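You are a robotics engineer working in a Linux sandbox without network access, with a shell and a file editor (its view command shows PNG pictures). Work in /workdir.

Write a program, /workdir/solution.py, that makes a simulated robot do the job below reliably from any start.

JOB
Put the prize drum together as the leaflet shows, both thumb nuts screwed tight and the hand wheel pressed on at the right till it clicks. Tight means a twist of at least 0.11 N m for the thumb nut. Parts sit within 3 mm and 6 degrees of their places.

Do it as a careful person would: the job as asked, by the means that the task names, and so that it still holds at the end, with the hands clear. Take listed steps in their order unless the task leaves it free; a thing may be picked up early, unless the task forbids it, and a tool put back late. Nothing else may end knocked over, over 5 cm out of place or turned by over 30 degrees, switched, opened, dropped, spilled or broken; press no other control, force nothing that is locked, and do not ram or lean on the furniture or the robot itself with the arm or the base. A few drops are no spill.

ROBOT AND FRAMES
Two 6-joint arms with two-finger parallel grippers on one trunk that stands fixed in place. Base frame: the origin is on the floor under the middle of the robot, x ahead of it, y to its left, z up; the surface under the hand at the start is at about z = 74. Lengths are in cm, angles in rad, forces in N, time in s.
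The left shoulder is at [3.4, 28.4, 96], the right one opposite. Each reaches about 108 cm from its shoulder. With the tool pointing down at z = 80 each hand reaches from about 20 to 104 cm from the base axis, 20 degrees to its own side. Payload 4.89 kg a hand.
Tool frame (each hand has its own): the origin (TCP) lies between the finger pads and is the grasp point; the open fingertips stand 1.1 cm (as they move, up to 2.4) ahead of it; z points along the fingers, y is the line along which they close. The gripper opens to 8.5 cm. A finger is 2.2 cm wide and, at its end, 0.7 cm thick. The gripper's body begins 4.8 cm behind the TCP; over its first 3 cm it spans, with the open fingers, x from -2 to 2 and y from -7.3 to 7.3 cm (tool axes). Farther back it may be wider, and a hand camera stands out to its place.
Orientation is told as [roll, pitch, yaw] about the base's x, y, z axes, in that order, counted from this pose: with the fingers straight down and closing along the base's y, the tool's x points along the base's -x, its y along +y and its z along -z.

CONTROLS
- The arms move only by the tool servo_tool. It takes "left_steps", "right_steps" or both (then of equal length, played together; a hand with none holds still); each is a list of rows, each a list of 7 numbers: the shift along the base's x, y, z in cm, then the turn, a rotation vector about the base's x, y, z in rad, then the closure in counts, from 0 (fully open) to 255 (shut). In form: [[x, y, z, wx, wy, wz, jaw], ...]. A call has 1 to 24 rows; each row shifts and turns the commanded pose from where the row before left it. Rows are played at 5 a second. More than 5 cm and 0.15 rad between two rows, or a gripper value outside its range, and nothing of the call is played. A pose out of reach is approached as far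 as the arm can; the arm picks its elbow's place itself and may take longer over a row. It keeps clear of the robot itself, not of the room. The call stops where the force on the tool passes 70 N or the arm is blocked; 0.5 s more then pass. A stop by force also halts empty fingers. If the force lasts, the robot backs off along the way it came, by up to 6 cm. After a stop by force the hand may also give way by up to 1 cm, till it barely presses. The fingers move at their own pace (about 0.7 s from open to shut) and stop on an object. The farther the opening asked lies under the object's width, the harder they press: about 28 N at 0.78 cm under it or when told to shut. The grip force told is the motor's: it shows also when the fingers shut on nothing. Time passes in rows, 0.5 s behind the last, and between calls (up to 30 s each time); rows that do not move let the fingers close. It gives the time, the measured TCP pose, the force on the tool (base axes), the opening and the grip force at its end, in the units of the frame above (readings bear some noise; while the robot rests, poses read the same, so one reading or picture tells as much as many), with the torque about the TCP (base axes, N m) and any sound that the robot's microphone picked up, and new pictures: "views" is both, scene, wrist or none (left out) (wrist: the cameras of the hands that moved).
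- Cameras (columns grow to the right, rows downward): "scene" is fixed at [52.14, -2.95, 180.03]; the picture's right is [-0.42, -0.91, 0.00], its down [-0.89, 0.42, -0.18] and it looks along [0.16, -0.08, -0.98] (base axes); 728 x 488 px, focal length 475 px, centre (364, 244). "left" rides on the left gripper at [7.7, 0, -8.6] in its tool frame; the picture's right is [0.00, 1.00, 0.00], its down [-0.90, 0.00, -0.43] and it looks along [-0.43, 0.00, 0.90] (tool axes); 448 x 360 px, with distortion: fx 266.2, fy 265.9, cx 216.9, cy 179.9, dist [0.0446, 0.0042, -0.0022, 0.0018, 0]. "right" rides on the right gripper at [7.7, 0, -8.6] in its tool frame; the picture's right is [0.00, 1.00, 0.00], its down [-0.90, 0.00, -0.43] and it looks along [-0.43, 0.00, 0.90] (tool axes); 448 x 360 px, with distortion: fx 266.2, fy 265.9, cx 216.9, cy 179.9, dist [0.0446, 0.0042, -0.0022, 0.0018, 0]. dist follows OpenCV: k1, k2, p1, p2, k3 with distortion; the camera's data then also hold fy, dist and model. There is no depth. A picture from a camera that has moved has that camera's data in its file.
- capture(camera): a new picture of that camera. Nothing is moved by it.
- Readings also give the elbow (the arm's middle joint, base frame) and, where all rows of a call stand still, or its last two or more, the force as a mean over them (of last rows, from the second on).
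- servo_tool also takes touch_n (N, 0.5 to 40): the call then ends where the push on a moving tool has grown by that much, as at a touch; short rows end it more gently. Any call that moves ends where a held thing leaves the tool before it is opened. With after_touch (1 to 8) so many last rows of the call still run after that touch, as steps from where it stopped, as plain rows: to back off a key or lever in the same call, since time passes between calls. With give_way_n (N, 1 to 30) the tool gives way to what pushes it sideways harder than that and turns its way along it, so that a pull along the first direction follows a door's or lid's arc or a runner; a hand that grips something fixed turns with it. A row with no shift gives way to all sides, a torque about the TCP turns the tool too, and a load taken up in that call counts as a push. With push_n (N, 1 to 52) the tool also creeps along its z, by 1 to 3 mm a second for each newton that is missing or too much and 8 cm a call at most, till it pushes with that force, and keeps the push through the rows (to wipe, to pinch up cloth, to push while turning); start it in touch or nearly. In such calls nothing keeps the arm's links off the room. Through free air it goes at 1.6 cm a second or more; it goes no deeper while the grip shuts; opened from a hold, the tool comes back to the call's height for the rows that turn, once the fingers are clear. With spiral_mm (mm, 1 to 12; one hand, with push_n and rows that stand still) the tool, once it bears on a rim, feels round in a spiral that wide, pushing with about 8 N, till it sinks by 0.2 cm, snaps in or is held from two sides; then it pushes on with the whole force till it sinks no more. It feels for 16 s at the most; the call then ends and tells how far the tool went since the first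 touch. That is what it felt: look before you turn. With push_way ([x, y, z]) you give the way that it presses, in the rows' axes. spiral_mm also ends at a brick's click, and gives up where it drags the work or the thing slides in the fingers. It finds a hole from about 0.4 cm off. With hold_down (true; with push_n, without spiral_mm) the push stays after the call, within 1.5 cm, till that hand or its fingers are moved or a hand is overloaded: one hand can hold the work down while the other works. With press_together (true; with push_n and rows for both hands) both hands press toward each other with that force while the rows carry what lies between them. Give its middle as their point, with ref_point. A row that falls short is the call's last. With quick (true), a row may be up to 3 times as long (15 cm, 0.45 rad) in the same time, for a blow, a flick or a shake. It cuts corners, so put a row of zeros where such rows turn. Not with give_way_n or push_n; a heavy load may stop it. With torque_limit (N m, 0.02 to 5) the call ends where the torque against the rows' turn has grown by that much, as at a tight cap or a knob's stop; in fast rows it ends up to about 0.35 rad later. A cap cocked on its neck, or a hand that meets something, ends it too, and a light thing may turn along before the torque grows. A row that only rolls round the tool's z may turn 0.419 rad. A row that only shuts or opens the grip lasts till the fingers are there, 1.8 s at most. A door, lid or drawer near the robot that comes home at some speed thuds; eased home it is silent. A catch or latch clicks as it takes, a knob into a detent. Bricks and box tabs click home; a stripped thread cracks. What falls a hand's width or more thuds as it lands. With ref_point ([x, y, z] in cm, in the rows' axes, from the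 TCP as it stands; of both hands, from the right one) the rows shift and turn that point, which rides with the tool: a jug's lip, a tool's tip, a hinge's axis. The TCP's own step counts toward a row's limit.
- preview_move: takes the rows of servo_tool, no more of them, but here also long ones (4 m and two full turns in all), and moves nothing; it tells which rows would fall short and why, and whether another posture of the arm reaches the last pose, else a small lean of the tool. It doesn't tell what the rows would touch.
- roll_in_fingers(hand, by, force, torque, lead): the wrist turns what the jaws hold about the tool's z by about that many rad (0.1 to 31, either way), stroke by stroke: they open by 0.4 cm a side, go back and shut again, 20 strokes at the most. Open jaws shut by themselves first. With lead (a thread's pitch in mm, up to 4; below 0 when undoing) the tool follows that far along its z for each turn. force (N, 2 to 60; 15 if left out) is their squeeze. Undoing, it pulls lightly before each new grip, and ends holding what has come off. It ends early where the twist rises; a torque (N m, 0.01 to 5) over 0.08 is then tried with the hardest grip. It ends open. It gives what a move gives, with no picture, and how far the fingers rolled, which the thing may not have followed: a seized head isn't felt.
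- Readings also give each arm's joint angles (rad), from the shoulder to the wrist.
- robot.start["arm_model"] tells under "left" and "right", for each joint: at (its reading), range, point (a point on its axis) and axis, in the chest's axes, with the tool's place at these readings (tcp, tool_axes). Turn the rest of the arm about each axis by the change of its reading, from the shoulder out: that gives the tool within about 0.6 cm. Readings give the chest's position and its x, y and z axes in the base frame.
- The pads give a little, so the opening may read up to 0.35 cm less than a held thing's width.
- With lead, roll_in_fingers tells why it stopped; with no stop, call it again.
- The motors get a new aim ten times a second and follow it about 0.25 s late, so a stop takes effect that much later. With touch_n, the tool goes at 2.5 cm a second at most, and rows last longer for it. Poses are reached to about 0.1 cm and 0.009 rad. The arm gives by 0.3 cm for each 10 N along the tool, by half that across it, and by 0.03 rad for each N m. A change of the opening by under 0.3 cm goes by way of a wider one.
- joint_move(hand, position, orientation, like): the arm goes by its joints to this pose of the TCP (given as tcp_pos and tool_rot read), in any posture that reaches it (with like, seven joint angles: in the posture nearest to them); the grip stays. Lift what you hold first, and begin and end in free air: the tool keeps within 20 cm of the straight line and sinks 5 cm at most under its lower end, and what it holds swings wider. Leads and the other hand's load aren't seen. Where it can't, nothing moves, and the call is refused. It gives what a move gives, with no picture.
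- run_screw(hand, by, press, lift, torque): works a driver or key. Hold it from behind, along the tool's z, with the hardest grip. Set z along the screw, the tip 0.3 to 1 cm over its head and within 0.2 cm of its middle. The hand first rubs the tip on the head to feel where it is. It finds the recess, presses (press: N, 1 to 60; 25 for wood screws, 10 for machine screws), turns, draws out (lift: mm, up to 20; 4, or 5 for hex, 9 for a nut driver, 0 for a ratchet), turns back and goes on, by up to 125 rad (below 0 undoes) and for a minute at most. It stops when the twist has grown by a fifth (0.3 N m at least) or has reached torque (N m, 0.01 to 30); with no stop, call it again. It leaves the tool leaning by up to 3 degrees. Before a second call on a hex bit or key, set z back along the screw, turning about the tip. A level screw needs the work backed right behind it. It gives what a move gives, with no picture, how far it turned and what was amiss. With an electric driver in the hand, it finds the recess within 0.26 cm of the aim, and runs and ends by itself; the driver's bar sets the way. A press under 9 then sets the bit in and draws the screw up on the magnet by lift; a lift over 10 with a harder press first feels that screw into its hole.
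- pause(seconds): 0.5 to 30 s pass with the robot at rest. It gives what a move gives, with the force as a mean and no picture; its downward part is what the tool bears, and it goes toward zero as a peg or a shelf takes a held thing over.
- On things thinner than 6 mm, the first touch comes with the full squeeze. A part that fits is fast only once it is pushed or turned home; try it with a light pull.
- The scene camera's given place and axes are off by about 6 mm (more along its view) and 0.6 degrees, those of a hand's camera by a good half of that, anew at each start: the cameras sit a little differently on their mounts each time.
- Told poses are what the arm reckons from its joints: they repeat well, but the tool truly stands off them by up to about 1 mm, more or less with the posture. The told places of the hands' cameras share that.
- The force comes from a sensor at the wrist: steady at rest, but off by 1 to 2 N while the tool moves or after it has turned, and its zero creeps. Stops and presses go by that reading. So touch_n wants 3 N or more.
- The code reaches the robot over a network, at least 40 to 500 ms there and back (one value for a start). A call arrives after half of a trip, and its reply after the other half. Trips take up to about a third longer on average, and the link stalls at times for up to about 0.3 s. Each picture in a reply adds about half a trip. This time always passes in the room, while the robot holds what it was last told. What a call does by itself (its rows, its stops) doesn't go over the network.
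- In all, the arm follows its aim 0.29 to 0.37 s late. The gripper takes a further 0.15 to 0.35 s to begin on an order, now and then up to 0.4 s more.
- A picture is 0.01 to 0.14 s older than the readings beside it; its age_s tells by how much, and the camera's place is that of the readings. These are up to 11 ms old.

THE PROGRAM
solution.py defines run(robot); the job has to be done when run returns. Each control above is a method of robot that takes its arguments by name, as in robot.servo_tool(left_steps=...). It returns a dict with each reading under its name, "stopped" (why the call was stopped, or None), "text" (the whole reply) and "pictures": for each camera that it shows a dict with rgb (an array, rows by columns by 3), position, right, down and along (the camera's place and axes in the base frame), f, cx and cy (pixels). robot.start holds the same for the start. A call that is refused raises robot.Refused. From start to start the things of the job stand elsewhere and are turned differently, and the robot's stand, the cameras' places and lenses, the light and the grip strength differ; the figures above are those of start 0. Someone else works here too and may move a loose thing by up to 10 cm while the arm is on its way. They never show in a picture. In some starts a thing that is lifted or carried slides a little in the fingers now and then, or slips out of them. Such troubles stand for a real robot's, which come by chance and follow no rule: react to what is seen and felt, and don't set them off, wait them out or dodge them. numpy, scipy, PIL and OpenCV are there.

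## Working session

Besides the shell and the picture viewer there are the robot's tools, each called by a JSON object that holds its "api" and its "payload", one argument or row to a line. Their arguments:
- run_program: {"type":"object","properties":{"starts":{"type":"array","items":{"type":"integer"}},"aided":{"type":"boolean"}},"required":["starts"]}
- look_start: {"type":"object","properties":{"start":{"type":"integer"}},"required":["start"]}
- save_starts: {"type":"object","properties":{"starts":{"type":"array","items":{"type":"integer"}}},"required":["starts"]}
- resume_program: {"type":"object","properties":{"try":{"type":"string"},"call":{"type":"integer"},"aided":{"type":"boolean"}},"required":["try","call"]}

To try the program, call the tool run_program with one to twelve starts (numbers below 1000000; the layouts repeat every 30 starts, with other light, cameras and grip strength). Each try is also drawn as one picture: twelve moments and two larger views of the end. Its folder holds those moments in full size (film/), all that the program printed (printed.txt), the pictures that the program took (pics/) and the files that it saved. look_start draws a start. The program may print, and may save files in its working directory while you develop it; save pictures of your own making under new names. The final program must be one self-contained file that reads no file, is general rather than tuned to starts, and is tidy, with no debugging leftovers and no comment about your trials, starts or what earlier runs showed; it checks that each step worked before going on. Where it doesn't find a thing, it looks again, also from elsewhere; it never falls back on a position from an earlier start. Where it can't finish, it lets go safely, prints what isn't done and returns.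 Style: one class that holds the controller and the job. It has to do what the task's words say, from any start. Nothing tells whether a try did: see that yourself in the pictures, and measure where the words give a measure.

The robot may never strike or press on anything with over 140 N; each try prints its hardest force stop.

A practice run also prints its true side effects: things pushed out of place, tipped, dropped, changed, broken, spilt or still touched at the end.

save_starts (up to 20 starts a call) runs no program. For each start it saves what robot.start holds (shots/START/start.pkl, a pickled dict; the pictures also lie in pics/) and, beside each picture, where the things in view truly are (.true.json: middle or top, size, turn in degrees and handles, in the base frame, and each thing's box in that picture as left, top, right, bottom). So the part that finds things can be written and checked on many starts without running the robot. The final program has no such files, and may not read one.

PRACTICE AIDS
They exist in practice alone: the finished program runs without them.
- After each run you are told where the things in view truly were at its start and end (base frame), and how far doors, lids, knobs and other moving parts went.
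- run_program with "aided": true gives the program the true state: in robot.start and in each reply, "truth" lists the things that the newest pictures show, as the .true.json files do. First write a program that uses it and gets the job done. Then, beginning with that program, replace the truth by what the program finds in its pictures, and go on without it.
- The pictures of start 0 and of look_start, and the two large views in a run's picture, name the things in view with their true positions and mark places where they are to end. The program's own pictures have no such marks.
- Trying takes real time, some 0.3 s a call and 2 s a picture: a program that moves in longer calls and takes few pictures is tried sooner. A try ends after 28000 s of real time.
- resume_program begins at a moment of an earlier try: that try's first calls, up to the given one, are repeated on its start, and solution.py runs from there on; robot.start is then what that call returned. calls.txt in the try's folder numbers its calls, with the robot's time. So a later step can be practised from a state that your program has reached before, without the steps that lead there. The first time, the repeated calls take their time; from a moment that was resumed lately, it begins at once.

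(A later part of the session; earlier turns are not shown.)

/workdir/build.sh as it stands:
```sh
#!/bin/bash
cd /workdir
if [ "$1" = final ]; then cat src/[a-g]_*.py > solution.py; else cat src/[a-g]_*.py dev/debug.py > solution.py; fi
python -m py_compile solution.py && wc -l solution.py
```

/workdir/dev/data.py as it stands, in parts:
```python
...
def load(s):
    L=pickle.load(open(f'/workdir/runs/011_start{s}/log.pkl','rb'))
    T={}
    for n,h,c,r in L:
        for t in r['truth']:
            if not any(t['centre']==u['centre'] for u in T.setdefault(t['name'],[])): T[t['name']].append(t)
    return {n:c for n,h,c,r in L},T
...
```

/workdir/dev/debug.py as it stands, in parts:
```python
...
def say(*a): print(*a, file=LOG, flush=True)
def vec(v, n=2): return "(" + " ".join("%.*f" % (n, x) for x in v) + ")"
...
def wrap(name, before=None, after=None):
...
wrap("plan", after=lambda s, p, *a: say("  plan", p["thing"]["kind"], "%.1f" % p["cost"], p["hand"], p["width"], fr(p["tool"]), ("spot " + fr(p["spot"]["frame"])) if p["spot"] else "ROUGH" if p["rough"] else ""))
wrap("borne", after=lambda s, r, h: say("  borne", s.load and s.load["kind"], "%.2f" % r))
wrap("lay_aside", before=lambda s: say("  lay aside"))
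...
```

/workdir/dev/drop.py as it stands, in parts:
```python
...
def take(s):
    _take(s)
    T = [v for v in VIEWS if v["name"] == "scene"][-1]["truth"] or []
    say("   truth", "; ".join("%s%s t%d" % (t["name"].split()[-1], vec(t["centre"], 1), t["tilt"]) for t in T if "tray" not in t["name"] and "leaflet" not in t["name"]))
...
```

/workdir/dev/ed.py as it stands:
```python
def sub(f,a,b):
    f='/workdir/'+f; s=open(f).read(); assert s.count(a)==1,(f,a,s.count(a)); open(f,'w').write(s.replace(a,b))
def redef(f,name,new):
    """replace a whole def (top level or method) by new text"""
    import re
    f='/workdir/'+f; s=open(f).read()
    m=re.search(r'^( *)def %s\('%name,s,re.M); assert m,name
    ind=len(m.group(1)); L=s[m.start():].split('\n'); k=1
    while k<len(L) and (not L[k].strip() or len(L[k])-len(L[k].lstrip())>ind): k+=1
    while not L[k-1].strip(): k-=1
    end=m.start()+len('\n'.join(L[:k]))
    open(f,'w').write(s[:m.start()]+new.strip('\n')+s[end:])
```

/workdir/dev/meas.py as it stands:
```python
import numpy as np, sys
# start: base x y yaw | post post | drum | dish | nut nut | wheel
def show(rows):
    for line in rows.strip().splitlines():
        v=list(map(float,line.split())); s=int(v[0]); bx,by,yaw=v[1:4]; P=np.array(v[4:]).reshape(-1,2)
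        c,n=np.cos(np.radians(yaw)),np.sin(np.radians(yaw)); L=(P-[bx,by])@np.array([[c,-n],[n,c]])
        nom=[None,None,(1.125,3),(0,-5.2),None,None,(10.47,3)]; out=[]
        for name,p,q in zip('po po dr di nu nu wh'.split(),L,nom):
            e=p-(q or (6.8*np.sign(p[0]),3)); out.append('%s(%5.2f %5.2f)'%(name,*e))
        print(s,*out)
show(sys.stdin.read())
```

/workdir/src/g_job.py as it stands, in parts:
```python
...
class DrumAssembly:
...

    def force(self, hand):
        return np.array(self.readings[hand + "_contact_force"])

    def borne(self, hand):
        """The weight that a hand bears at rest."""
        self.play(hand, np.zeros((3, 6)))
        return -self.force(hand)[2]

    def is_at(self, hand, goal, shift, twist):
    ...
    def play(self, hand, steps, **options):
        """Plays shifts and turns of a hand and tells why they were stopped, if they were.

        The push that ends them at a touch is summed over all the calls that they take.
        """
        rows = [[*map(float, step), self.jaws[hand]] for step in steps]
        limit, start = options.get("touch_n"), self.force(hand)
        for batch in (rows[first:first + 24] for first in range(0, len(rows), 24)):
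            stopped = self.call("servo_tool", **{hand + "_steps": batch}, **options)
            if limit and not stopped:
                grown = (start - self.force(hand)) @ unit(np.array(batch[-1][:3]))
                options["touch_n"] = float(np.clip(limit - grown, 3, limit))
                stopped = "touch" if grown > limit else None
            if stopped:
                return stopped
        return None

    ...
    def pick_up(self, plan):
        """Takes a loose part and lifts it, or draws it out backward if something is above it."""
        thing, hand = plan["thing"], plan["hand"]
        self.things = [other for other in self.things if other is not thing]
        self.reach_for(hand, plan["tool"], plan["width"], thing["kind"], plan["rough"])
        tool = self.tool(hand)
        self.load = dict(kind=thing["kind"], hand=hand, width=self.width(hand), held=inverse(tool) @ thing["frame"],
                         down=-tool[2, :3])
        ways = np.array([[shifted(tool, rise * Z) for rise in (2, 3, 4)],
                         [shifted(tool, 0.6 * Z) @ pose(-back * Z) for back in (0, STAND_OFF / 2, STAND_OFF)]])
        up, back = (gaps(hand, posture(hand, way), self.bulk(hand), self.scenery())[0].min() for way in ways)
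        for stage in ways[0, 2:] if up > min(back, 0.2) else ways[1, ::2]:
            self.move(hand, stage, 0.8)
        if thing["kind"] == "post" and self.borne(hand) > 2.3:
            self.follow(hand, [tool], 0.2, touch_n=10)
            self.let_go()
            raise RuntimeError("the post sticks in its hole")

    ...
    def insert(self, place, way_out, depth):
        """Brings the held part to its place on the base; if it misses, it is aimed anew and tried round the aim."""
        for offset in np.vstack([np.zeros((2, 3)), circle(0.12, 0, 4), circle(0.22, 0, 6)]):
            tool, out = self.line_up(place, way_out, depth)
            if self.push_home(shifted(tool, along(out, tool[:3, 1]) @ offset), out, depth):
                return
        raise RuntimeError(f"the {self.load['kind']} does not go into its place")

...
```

```bash
cd /workdir && cp -r src dev/src_v2 && python - <<'EOF'
import sys; sys.path.insert(0,'dev')
from ed import *
f='src/g_job.py'
sub(f,'''    def force(self, hand):
        return np.array(self.readings[hand + "_contact_force"])

    def borne(self, hand):
        """The weight that a hand bears at rest."""
        self.play(hand, np.zeros((3, 6)))
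        return -self.force(hand)[2]
''','''    def force(self, hand):
        """The force on a hand, as a mean at rest."""
        self.play(hand, np.zeros((3, 6)))
        return np.array(self.readings[hand + "_contact_force"])
''')
sub(f,"self.borne(hand) > 2.3","self.force(hand)[2] < -2.3")
sub(f,"The push that ends them at a touch is summed over all the calls that they take.","Where they take several calls, the push that ends them at a touch is summed over these.")
sub(f,'''        limit, start = options.get("touch_n"), self.force(hand)
''','''        limit = options.get("touch_n") if len(rows) > 24 else None
        start = self.force(hand) if limit else None
''')
sub('dev/debug.py','''wrap("borne", after=lambda s, r, h: say("  borne", s.load and s.load["kind"], "%.2f" % r))''','''wrap("force", after=lambda s, r, h: say("  force", s.load and s.load["kind"], vec(r, 1)))''')
EOF
./build.sh final && awk 'length>120' solution.py; grep -n 'borne\|open(\|pickle\|truth' solution.py; cp solution.py dev/final_v3.py; diff dev/final_v2.py solution.py
```

```text
1629 solution.py
969,972c969
<         return np.array(self.readings[hand + "_contact_force"])
< 
<     def borne(self, hand):
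<         """The weight that a hand bears at rest."""
---
>         """The force on a hand, as a mean at rest."""
974c971
<         return -self.force(hand)[2]
---
>         return np.array(self.readings[hand + "_contact_force"])
983c980
<         The push that ends them at a touch is summed over all the calls that they take.
---
>         Where they take several calls, the push that ends them at a touch is summed over these.
986c983,984
<         limit, start = options.get("touch_n"), self.force(hand)
---
>         limit = options.get("touch_n") if len(rows) > 24 else None
>         start = self.force(hand) if limit else None
1419c1417
<         if thing["kind"] == "post" and self.borne(hand) > 2.3:
---
>         if thing["kind"] == "post" and self.force(hand)[2] < -2.3:
```

{"api": "run_program", "payload": {
  "starts": [247,248,249,250,251,252,256,258,259,263,266,276]
}}

```text
start 247: the program ran to its end; ended at 872 s after 324 calls; force stops 0; side effects: none; picture: runs/041_start247/film.png
truly, at the start (base frame, cm): drum base middle [61.7, -2.6, 75.4], turned -88.0 degrees; drum post middle [49.5, 19.2, 80.9], turned -4.0 degrees; drum post middle [58.5, 18.7, 80.9], turned -4.0 degrees; prize drum middle [60.3, -42.0, 79.6], turned 142.0 degrees; catch dish middle [41.7, 18.4, 75.9], turned -44.0 degrees; thumb nut middle [58.9, 29.3, 75.7], turned 71.0 degrees; thumb nut middle [50.9, 33.0, 75.7], turned 141.0 degrees; hand wheel middle [50.4, -20.4, 75.4], turned -9.0 degrees; drum post tray middle [52.3, 24.6, 75.2], turned -94.0 degrees; prize drum leaflet middle [89.1, -5.3, 87.3], turned -74.0 degrees
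truly, at the end (base frame, cm): drum base middle [61.7, -2.6, 75.4], turned -88.0 degrees; drum post middle [64.5, 4.3, 81.0], turned 92.0 degrees; drum post middle [64.9, -9.3, 80.9], turned -88.0 degrees; prize drum middle [64.7, -3.7, 85.3], turned 2.0 degrees; catch dish middle [56.5, -2.8, 77.3], turned -43.0 degrees; thumb nut middle [64.5, 4.4, 87.0], turned 78.0 degrees; thumb nut middle [64.9, -9.3, 87.0], turned 87.0 degrees; hand wheel middle [65.0, -13.1, 85.3], turned 1.0 degrees; drum wheel tray middle [56.0, -40.4, 74.7], turned -102.0 degrees; drum post tray middle [52.3, 24.6, 75.2], turned -94.0 degrees
The prize drum is put together.

start 248: the program ran to its end; ended at 884 s after 376 calls; force stops 0; side effects: none; picture: runs/041_start248/film.png
truly, at the start (base frame, cm): drum base middle [62.1, -7.5, 75.4], turned 164.0 degrees; drum post middle [64.0, 23.0, 80.9], turned -7.0 degrees; drum post middle [73.0, 22.0, 80.9], turned -7.0 degrees; prize drum middle [69.6, -33.8, 79.6], turned 154.0 degrees; catch dish middle [79.2, 1.4, 75.1], turned -62.0 degrees; thumb nut middle [70.5, 32.6, 75.7], turned 57.0 degrees; thumb nut middle [58.9, 39.0, 75.7], turned 145.0 degrees; hand wheel middle [47.8, -24.0, 75.4], turned 61.0 degrees; drum wheel tray middle [65.1, -33.2, 74.7], turned -90.0 degrees; drum post tray middle [67.2, 28.2, 75.2], turned -97.0 degrees
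truly, at the end (base frame, cm): drum base middle [62.1, -7.5, 75.4], turned 164.0 degrees; drum post middle [67.8, -12.2, 81.0], turned -16.0 degrees; drum post middle [54.7, -8.5, 80.9], turned -16.0 degrees; prize drum middle [60.1, -10.1, 85.3], turned -105.0 degrees; catch dish middle [63.5, -2.5, 77.3], turned -62.0 degrees; thumb nut middle [54.7, -8.5, 87.0], turned 114.0 degrees; thumb nut middle [67.9, -12.2, 87.0], turned 10.0 degrees; hand wheel middle [51.1, -7.6, 85.3], turned 74.0 degrees
Setback with the right thumb nut screwed tight: the fingers missed the nut.
The prize drum is put together.

start 249: the program ran to its end; ended at 781 s after 300 calls; force stops 0; side effects: none; picture: runs/041_start249/film.png
truly, at the start (base frame, cm): drum base middle [64.9, -11.3, 75.4], turned 157.0 degrees; drum post middle [65.3, 13.8, 80.9], turned 8.0 degrees; drum post middle [74.2, 15.0, 80.9], turned 8.0 degrees; prize drum middle [71.9, -47.5, 79.6], turned 153.0 degrees; catch dish middle [61.0, 24.5, 75.9], turned -6.0 degrees; thumb nut middle [76.8, 19.7, 75.7], turned 6.0 degrees; thumb nut middle [69.0, 3.5, 74.9], turned 173.0 degrees; hand wheel middle [54.5, -30.2, 75.6], turned -151.0 degrees; drum post tray middle [67.0, 19.6, 75.2], turned -82.0 degrees
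truly, at the end (base frame, cm): drum base middle [64.9, -11.3, 75.4], turned 157.0 degrees; drum post middle [57.5, -11.5, 80.9], turned -22.0 degrees; drum post middle [70.1, -16.7, 80.9], turned -23.0 degrees; prize drum middle [62.8, -13.7, 85.3], turned -113.0 degrees; catch dish middle [67.0, -6.5, 77.3], turned -12.0 degrees; thumb nut middle [70.1, -16.7, 87.0], turned -41.0 degrees; thumb nut middle [57.5, -11.5, 87.0], turned 154.0 degrees; hand wheel middle [54.2, -10.0, 85.3], turned -113.0 degrees
The prize drum is put together.

start 250: the program ran to its end; ended at 1002 s after 402 calls; force stops 0; side effects: none; picture: runs/041_start250/film.png
truly, at the start (base frame, cm): drum base middle [72.4, -17.6, 75.4], turned -15.0 degrees; drum post middle [66.0, 15.0, 80.9], turned -3.0 degrees; drum post middle [75.0, 14.5, 80.9], turned -3.0 degrees; prize drum middle [76.9, -44.7, 79.6], turned 151.0 degrees; catch dish middle [60.1, -2.2, 75.1], turned 83.0 degrees; thumb nut middle [78.0, 27.0, 75.7], turned 151.0 degrees; thumb nut middle [66.1, 27.2, 75.7], turned 104.0 degrees; hand wheel middle [63.3, -54.2, 76.2], turned 10.0 degrees; drum post tray middle [68.8, 20.3, 75.2], turned -93.0 degrees; drum wheel tray middle [72.4, -45.2, 74.7], turned -76.0 degrees
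truly, at the end (base frame, cm): drum base middle [72.4, -17.6, 75.4], turned -15.0 degrees; drum post middle [79.7, -16.3, 80.9], turned -15.0 degrees; drum post middle [66.6, -12.9, 81.0], turned -15.0 degrees; prize drum middle [74.3, -14.9, 85.3], turned 76.0 degrees; catch dish middle [71.1, -22.6, 77.3], turned 83.0 degrees; thumb nut middle [66.6, -13.0, 87.0], turned 120.0 degrees; thumb nut middle [79.7, -16.3, 87.0], turned 30.0 degrees; hand wheel middle [83.4, -17.2, 85.3], turned -105.0 degrees
Setback with the left thumb nut screwed tight: the fingers missed the nut.
The prize drum is put together.

start 251: the program ran to its end; ended at 805 s after 312 calls; force stops 0; side effects: none; picture: runs/041_start251/film.png
truly, at the start (base frame, cm): drum base middle [69.1, -9.0, 75.4], turned 97.0 degrees; drum post middle [56.9, 16.9, 80.9], turned -2.0 degrees; drum post middle [65.9, 16.6, 80.9], turned -2.0 degrees; prize drum middle [66.8, -37.8, 79.6], turned 158.0 degrees; catch dish middle [47.1, -1.3, 75.1], turned 133.0 degrees; thumb nut middle [70.0, 20.8, 75.7], turned 106.0 degrees; thumb nut middle [58.8, 20.8, 75.7], turned -85.0 degrees; hand wheel middle [49.0, -13.6, 75.4], turned 180.0 degrees; drum wheel tray middle [62.2, -37.6, 74.7], turned -86.0 degrees; drum post tray middle [59.6, 22.3, 75.2], turned -92.0 degrees; prize drum leaflet middle [93.8, -5.9, 87.3], turned -86.0 degrees
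truly, at the end (base frame, cm): drum base middle [69.1, -9.0, 75.4], turned 97.0 degrees; drum post middle [66.9, -16.1, 81.0], turned 97.0 degrees; drum post middle [65.4, -2.5, 80.9], turned -84.0 degrees; prize drum middle [66.0, -8.2, 85.3], turned 6.0 degrees; catch dish middle [74.3, -8.3, 77.3], turned 125.0 degrees; thumb nut middle [65.4, -2.5, 87.0], turned 39.0 degrees; thumb nut middle [66.9, -16.2, 87.0], turned -80.0 degrees; hand wheel middle [65.0, 1.1, 85.3], turned 6.0 degrees; drum wheel tray middle [62.2, -37.6, 74.7], turned -86.0 degrees; drum post tray middle [59.6, 22.3, 75.2], turned -92.0 degrees
The prize drum is put together.

start 252: the program ran to its end; ended at 1159 s after 472 calls; force stops 0; side effects: none; picture: runs/041_start252/film.png
truly, at the start (base frame, cm): drum base middle [73.3, -13.0, 75.4], turned -73.0 degrees; drum post middle [71.6, 12.4, 80.9], turned 7.0 degrees; drum post middle [80.6, 13.5, 80.9], turned 7.0 degrees; prize drum middle [78.6, -43.2, 79.6], turned 143.0 degrees; catch dish middle [90.7, 8.4, 75.1], turned 25.0 degrees; thumb nut middle [102.8, 26.8, 74.9], turned -108.0 degrees; thumb nut middle [78.2, 19.2, 75.7], turned 168.0 degrees; hand wheel middle [65.6, -44.4, 76.2], turned 26.0 degrees; drum post tray middle [73.4, 18.2, 75.2], turned -83.0 degrees
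truly, at the end (base frame, cm): drum base middle [73.3, -13.0, 75.4], turned -73.0 degrees; drum post middle [78.2, -18.6, 80.9], turned -73.0 degrees; drum post middle [74.2, -5.5, 81.0], turned -73.0 degrees; prize drum middle [76.5, -13.0, 85.3], turned 17.0 degrees; catch dish middle [68.4, -14.5, 77.3], turned 21.0 degrees; thumb nut middle [74.2, -5.5, 87.0], turned -113.0 degrees; thumb nut middle [78.2, -18.6, 87.0], turned 167.0 degrees; hand wheel middle [79.2, -22.0, 85.3], turned 16.0 degrees
Setback with the right thumb nut screwed tight: the fingers missed the nut.
Setback with the hand wheel pressed on: the wheel has slipped in the fingers.
The prize drum is put together.

start 256: the program ran to its end; ended at 944 s after 347 calls; force stops 0; side effects: none; picture: runs/041_start256/film.png
truly, at the start (base frame, cm): drum base middle [74.8, -5.1, 75.4], turned 17.0 degrees; drum post middle [69.2, 19.0, 80.9], turned 0.0 degrees; drum post middle [78.2, 18.9, 80.9], turned 0.0 degrees; prize drum middle [78.2, -41.2, 79.6], turned 153.0 degrees; catch dish middle [63.5, 30.5, 75.9], turned 72.0 degrees; thumb nut middle [82.0, 26.3, 75.7], turned -50.0 degrees; thumb nut middle [77.5, 13.9, 75.7], turned -96.0 degrees; hand wheel middle [80.7, -22.6, 75.4], turned -31.0 degrees; drum post tray middle [71.8, 24.5, 75.2], turned -90.0 degrees; drum wheel tray middle [73.7, -40.6, 74.7], turned -90.0 degrees
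truly, at the end (base frame, cm): drum base middle [74.8, -5.1, 75.4], turned 17.0 degrees; drum post middle [67.5, -4.1, 81.0], turned 17.0 degrees; drum post middle [80.5, -0.2, 80.9], turned 17.0 degrees; prize drum middle [75.1, -1.9, 85.3], turned 107.0 degrees; catch dish middle [76.4, -10.0, 77.3], turned 73.0 degrees; thumb nut middle [80.5, -0.2, 87.0], turned -38.0 degrees; thumb nut middle [67.5, -4.1, 87.0], turned -17.0 degrees; hand wheel middle [84.1, 0.8, 85.3], turned -74.0 degrees
The prize drum is put together.

start 258: the program ran to its end; ended at 770 s after 303 calls; force stops 0; side effects: none; picture: runs/041_start258/film.png
truly, at the start (base frame, cm): drum base middle [75.4, -23.0, 75.4], turned -176.0 degrees; drum post middle [70.5, 8.0, 80.9], turned -2.0 degrees; drum post middle [79.5, 7.7, 80.9], turned -2.0 degrees; prize drum middle [78.3, -51.1, 79.6], turned 147.0 degrees; catch dish middle [60.9, -6.4, 75.1], turned 42.0 degrees; thumb nut middle [80.1, -4.7, 74.9], turned -23.0 degrees; thumb nut middle [64.3, 7.5, 75.7], turned 161.0 degrees; hand wheel middle [63.8, -54.5, 76.2], turned -5.0 degrees; drum post tray middle [73.2, 13.4, 75.2], turned -92.0 degrees; drum wheel tray middle [73.8, -50.9, 74.7], turned -86.0 degrees
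truly, at the end (base frame, cm): drum base middle [75.4, -23.0, 75.4], turned -176.0 degrees; drum post middle [68.9, -26.5, 80.9], turned 4.0 degrees; drum post middle [82.5, -25.5, 81.0], turned 4.0 degrees; prize drum middle [74.6, -26.1, 85.3], turned -86.0 degrees; catch dish middle [75.0, -17.9, 77.3], turned 46.0 degrees; thumb nut middle [82.5, -25.5, 87.0], turned 75.0 degrees; thumb nut middle [68.9, -26.5, 87.0], turned 165.0 degrees; hand wheel middle [65.3, -26.8, 85.3], turned 94.0 degrees
The prize drum is put together.

start 259: the program ran to its end; ended at 874 s after 353 calls; force stops 0; side effects: none; picture: runs/041_start259/film.png
truly, at the start (base frame, cm): drum base middle [82.9, -5.4, 75.4], turned -104.0 degrees; drum post middle [69.7, 25.7, 80.9], turned -4.0 degrees; drum post middle [78.7, 25.0, 80.9], turned -4.0 degrees; prize drum middle [79.8, -35.7, 79.6], turned 153.0 degrees; catch dish middle [63.2, -9.4, 75.1], turned 74.0 degrees; thumb nut middle [93.8, 12.9, 74.9], turned -177.0 degrees; thumb nut middle [80.9, 40.4, 75.7], turned -112.0 degrees; hand wheel middle [65.3, -39.4, 76.2], turned 138.0 degrees; drum post tray middle [72.7, 31.0, 75.2], turned -94.0 degrees; drum wheel tray middle [75.2, -35.9, 74.7], turned -81.0 degrees
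truly, at the end (base frame, cm): drum base middle [78.8, -4.3, 75.4], turned -103.0 degrees; drum post middle [83.3, 1.7, 81.0], turned -103.0 degrees; drum post middle [80.2, -11.6, 80.9], turned -103.0 degrees; prize drum middle [81.5, -6.1, 85.3], turned -13.0 degrees; catch dish middle [73.8, -3.1, 77.3], turned 75.0 degrees; thumb nut middle [80.2, -11.6, 87.0], turned 113.0 degrees; thumb nut middle [83.3, 1.8, 87.0], turned 128.0 degrees; hand wheel middle [79.3, -15.2, 85.3], turned 167.0 degrees
The prize drum is put together.

start 263: the program ran to its end; ended at 747 s after 309 calls; force stops 0; side effects: none; picture: runs/041_start263/film.png
truly, at the start (base frame, cm): drum base middle [82.1, -17.8, 75.4], turned -84.0 degrees; drum post middle [72.1, 5.4, 80.9], turned 9.0 degrees; drum post middle [81.0, 6.9, 80.9], turned 9.0 degrees; prize drum middle [79.3, -45.7, 79.6], turned 168.0 degrees; catch dish middle [65.5, -11.1, 75.1], turned 131.0 degrees; thumb nut middle [88.4, 15.4, 74.9], turned -127.0 degrees; thumb nut middle [70.1, 19.8, 75.7], turned -52.0 degrees; hand wheel middle [61.0, -50.8, 75.4], turned -117.0 degrees; drum post tray middle [73.7, 11.2, 75.2], turned -81.0 degrees; drum wheel tray middle [74.8, -46.2, 74.7], turned -76.0 degrees
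truly, at the end (base frame, cm): drum base middle [82.1, -17.8, 75.4], turned -84.0 degrees; drum post middle [85.7, -24.3, 80.9], turned -84.0 degrees; drum post middle [84.4, -10.8, 81.0], turned 96.0 degrees; prize drum middle [85.1, -18.7, 85.3], turned 6.0 degrees; catch dish middle [76.9, -18.4, 77.3], turned 136.0 degrees; thumb nut middle [84.4, -10.8, 87.0], turned -165.0 degrees; thumb nut middle [85.7, -24.3, 87.0], turned -27.0 degrees; hand wheel middle [86.1, -28.0, 85.3], turned -174.0 degrees
truly, parts that move: yellow travel box front wall turns from 90 (shut) to 0 (open) degrees: 0 at the start, 0 to 0 on the way, 0 at the end
The prize drum is put together.

start 266: the program ran to its end; ended at 817 s after 336 calls; force stops 0; side effects: none; picture: runs/041_start266/film.png
truly, at the start (base frame, cm): drum base middle [73.7, -17.4, 75.4], turned -85.0 degrees; drum post middle [62.7, 13.9, 80.9], turned 7.0 degrees; drum post middle [71.6, 15.0, 80.9], turned 7.0 degrees; prize drum middle [68.7, -45.1, 79.6], turned 144.0 degrees; catch dish middle [58.3, -2.9, 75.1], turned 43.0 degrees; thumb nut middle [66.2, 28.2, 75.7], turned -146.0 degrees; thumb nut middle [52.4, 27.1, 75.7], turned 86.0 degrees; hand wheel middle [54.8, -39.5, 76.2], turned -178.0 degrees; drum post tray middle [64.5, 19.7, 75.2], turned -83.0 degrees; drum wheel tray middle [64.4, -43.9, 74.7], turned -97.0 degrees
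truly, at the end (base frame, cm): drum base middle [73.7, -17.4, 75.4], turned -85.0 degrees; drum post middle [77.3, -24.0, 81.0], turned -85.0 degrees; drum post middle [76.0, -10.3, 81.0], turned -85.0 degrees; prize drum middle [76.8, -18.4, 85.3], turned 5.0 degrees; catch dish middle [68.4, -17.9, 77.3], turned 47.0 degrees; thumb nut middle [77.3, -24.1, 87.0], turned -105.0 degrees; thumb nut middle [76.0, -10.2, 87.0], turned 156.0 degrees; hand wheel middle [77.6, -27.7, 85.3], turned 5.0 degrees; drum wheel tray middle [64.4, -43.9, 74.7], turned -97.0 degrees
truly, parts that move: fan dial turns from 0 (shut) to 70 (open) degrees: 0 at the start, 0 to 0 on the way, 0 at the end; fan rotor turns from 0 (shut) to 360 (open) degrees: -0 at the start, -0 to -0 on the way, -0 at the end
The prize drum is put together.

start 276: the program ran to its end; ended at 834 s after 319 calls; force stops 0; side effects: none; picture: runs/041_start276/film.png
truly, at the start (base frame, cm): drum base middle [67.4, -10.9, 75.4], turned 142.0 degrees; drum post middle [61.9, 15.8, 80.9], turned -10.0 degrees; drum post middle [70.8, 14.2, 80.9], turned -10.0 degrees; prize drum middle [69.1, -44.4, 79.6], turned 153.0 degrees; catch dish middle [56.3, 22.5, 75.9], turned 37.0 degrees; thumb nut middle [76.4, 25.5, 75.7], turned -115.0 degrees; thumb nut middle [66.6, 27.7, 75.7], turned -124.0 degrees; hand wheel middle [61.5, -27.8, 75.4], turned 161.0 degrees; drum post tray middle [65.4, 20.7, 75.2], turned -100.0 degrees; drum wheel tray middle [64.6, -43.7, 74.7], turned -90.0 degrees
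truly, at the end (base frame, cm): drum base middle [67.4, -10.9, 75.4], turned 142.0 degrees; drum post middle [71.0, -17.5, 81.0], turned -38.0 degrees; drum post middle [60.2, -9.1, 80.9], turned -38.0 degrees; prize drum middle [64.7, -12.7, 85.3], turned -127.0 degrees; catch dish middle [70.6, -6.8, 77.3], turned 29.0 degrees; thumb nut middle [71.1, -17.5, 87.0], turned -124.0 degrees; thumb nut middle [60.2, -9.1, 87.0], turned -136.0 degrees; hand wheel middle [57.3, -7.0, 85.3], turned -127.0 degrees; drum wheel tray middle [64.6, -43.7, 74.7], turned -90.0 degrees
The prize drum is put together.
```

```bash
cd /workdir && cmp solution.py runs/041_start276/solution.py && echo same && python dev/meas.py <<'EOF' | tee v/m41.txt | cut -c1-130
247 61.7 -2.6 -88 64.5 4.3 64.9 -9.3 64.7 -3.7 56.5 -2.8 64.5 4.4 64.9 -9.3 65.0 -13.1
248 62.1 -7.5 164 67.8 -12.2 54.7 -8.5 60.1 -10.1 63.5 -2.5 54.7 -8.5 67.9 -12.2 51.1 -7.6
249 64.9 -11.3 157 57.5 -11.5 70.1 -16.7 62.8 -13.7 67.0 -6.5 70.1 -16.7 57.5 -11.5 54.2 -10.0
250 72.4 -17.6 -15 79.7 -16.3 66.6 -12.9 74.3 -14.9 71.1 -22.6 66.6 -13.0 79.7 -16.3 83.4 -17.2
251 69.1 -9.0 97 66.9 -16.1 65.4 -2.5 66.0 -8.2 74.3 -8.3 65.4 -2.5 66.9 -16.2 65.0 1.1
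252 73.3 -13.0 -73 78.2 -18.6 74.2 -5.5 76.5 -13.0 68.4 -14.5 74.2 -5.5 78.2 -18.6 79.2 -22.0
256 74.8 -5.1 17 67.5 -4.1 80.5 -0.2 75.1 -1.9 76.4 -10.0 80.5 -0.2 67.5 -4.1 84.1 0.8
258 75.4 -23.0 -176 68.9 -26.5 82.5 -25.5 74.6 -26.1 75.0 -17.9 82.5 -25.5 68.9 -26.5 65.3 -26.8
259 78.8 -4.3 -103 83.3 1.7 80.2 -11.6 81.5 -6.1 73.8 -3.1 80.2 -11.6 83.3 1.8 79.3 -15.2
263 82.1 -17.8 -84 85.7 -24.3 84.4 -10.8 85.1 -18.7 76.9 -18.4 84.4 -10.8 85.7 -24.3 86.1 -28.0
266 73.7 -17.4 -85 77.3 -24.0 76.0 -10.3 76.8 -18.4 68.4 -17.9 77.3 -24.1 76.0 -10.2 77.6 -27.7
276 67.4 -10.9 142 71.0 -17.5 60.2 -9.1 64.7 -12.7 70.6 -6.8 71.1 -17.5 60.2 -9.1 57.3 -7.0
EOF
python - <<'EOF'
import re,math
print('max offset', max(math.hypot(float(a),float(b)) for a,b in re.findall(r'\(\s*(-?[\d.]+)\s+(-?[\d.]+)\)',open('/workdir/v/m41.txt').read())))
EOF
grep capture runs/041_start252/calls.txt; ls runs/041_start252/pics | grep png | tail -22 | tr '\n' ' '
```

```text
same
247 po( 0.00  0.04) po( 0.01 -0.04) dr( 0.08 -0.04) di( 0.02 -0.00) nu(-0.10  0.04) nu( 0.01 -0.04) wh( 0.14 -0.07)
248 po( 0.03 -0.05) po( 0.04  0.00) dr( 0.08  0.05) di( 0.03  0.01) nu( 0.04  0.00) nu(-0.07 -0.08) wh( 0.08  0.13)
249 po(-0.07  0.08) po(-0.10 -0.06) dr(-0.13  0.03) di(-0.06 -0.04) nu(-0.10 -0.06) nu(-0.07  0.08) wh(-0.11 -0.02)
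250 po(-0.09  0.15) po(-0.02  0.04) dr( 0.01  0.10) di( 0.04  0.03) nu( 0.01 -0.06) nu(-0.09  0.15) wh( 0.05  0.23)
251 po( 0.02  0.05) po( 0.10 -0.12) dr( 0.05 -0.02) di( 0.06 -0.05) nu( 0.10 -0.12) nu(-0.08  0.06) wh( 0.05 -0.16)
252 po(-0.01  0.05) po(-0.11  0.05) dr(-0.19  0.06) di( 0.00  0.08) nu(-0.11  0.05) nu(-0.01  0.05) wh(-0.14  0.01)
256 po( 0.11  0.09) po( 0.08  0.02) dr( 0.10 -0.03) di( 0.10  0.05) nu( 0.08  0.02) nu( 0.11  0.09) wh( 0.15 -0.08)
258 po(-0.07  0.04) po(-0.11 -0.01) dr(-0.11  0.04) di( 0.04  0.08) nu(-0.11 -0.01) nu(-0.07  0.04) wh(-0.13  0.09)
259 po(-0.06  0.03) po(-0.00  0.01) dr( 0.02  0.04) di(-0.04  0.06) nu(-0.00  0.01) nu(-0.16  0.01) wh( 0.04 -0.06)
263 po( 0.04 -0.10) po( 0.08  0.02) dr( 0.08 -0.11) di( 0.05 -0.03) nu( 0.08  0.02) nu( 0.04 -0.10) wh( 0.09 -0.09)
266 po( 0.09  0.01) po(-0.07 -0.09) dr( 0.14  0.00) di( 0.04 -0.12) nu( 0.19  0.00) nu(-0.17 -0.08) wh( 0.13 -0.01)
276 po(-0.10 -0.02) po(-0.02  0.01) dr(-0.11  0.08) di( 0.00 -0.00) nu(-0.18 -0.08) nu(-0.02  0.01) wh(-0.11  0.14)
max offset 0.2353720459187964
9 15.7 s capture
196 449.2 s capture
373 955.5 s capture
265_left.png 284_left.png 292_left.png 304_right.png 321_right.png 332_left.png 348_left.png 357_left.png 360_left.png 380_left.png 392_right.png 415_scene.png 420_right.png 425_right.png 434_left.png 443_right.png 448_right.png 464_right.png 477_right.png 494_right.png 509_right.png 513_right.png 
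```

View /workdir/runs/041_start252/film.png

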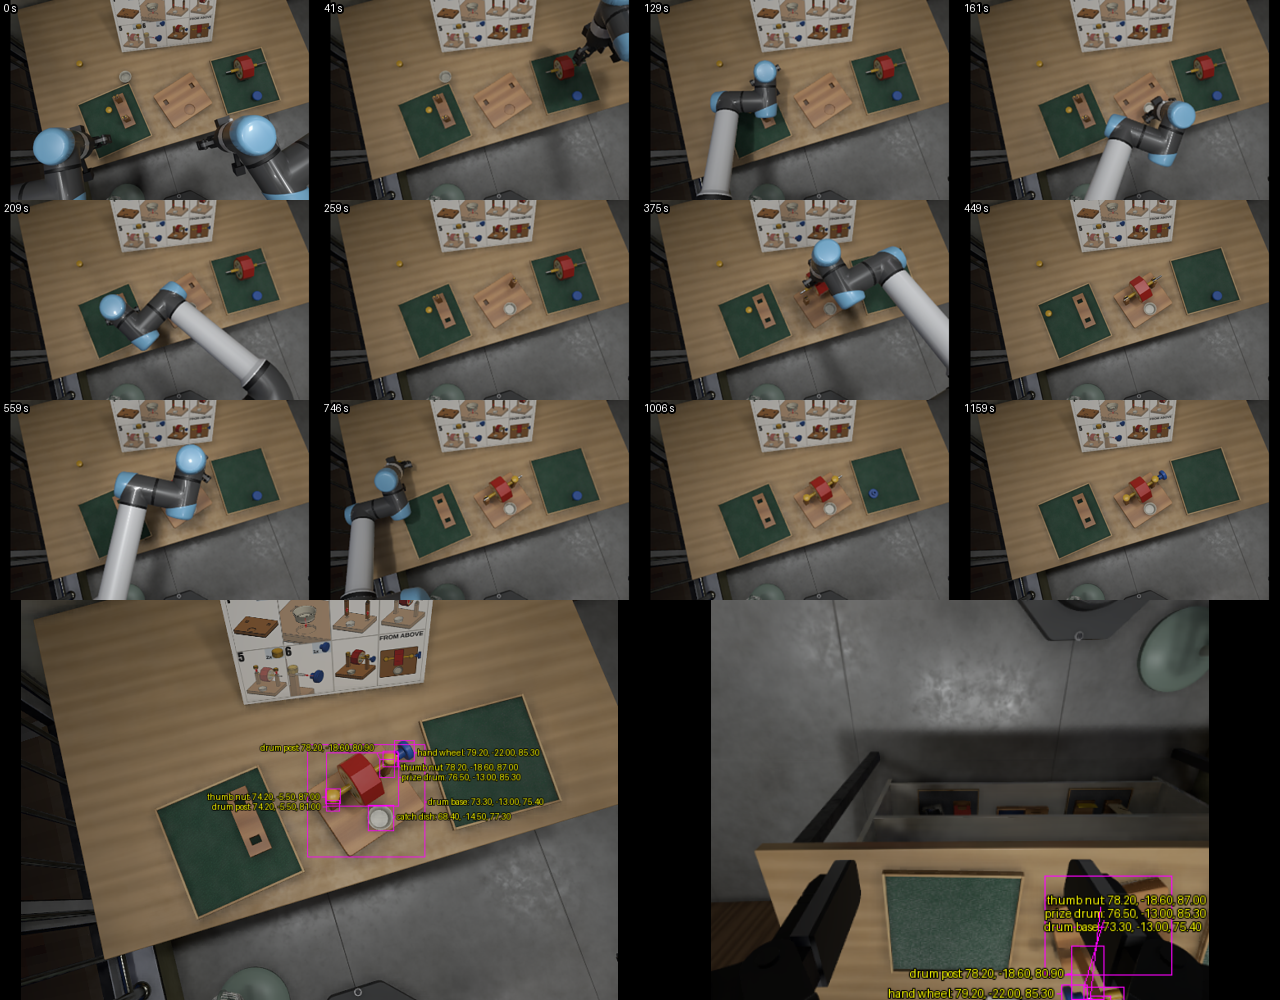

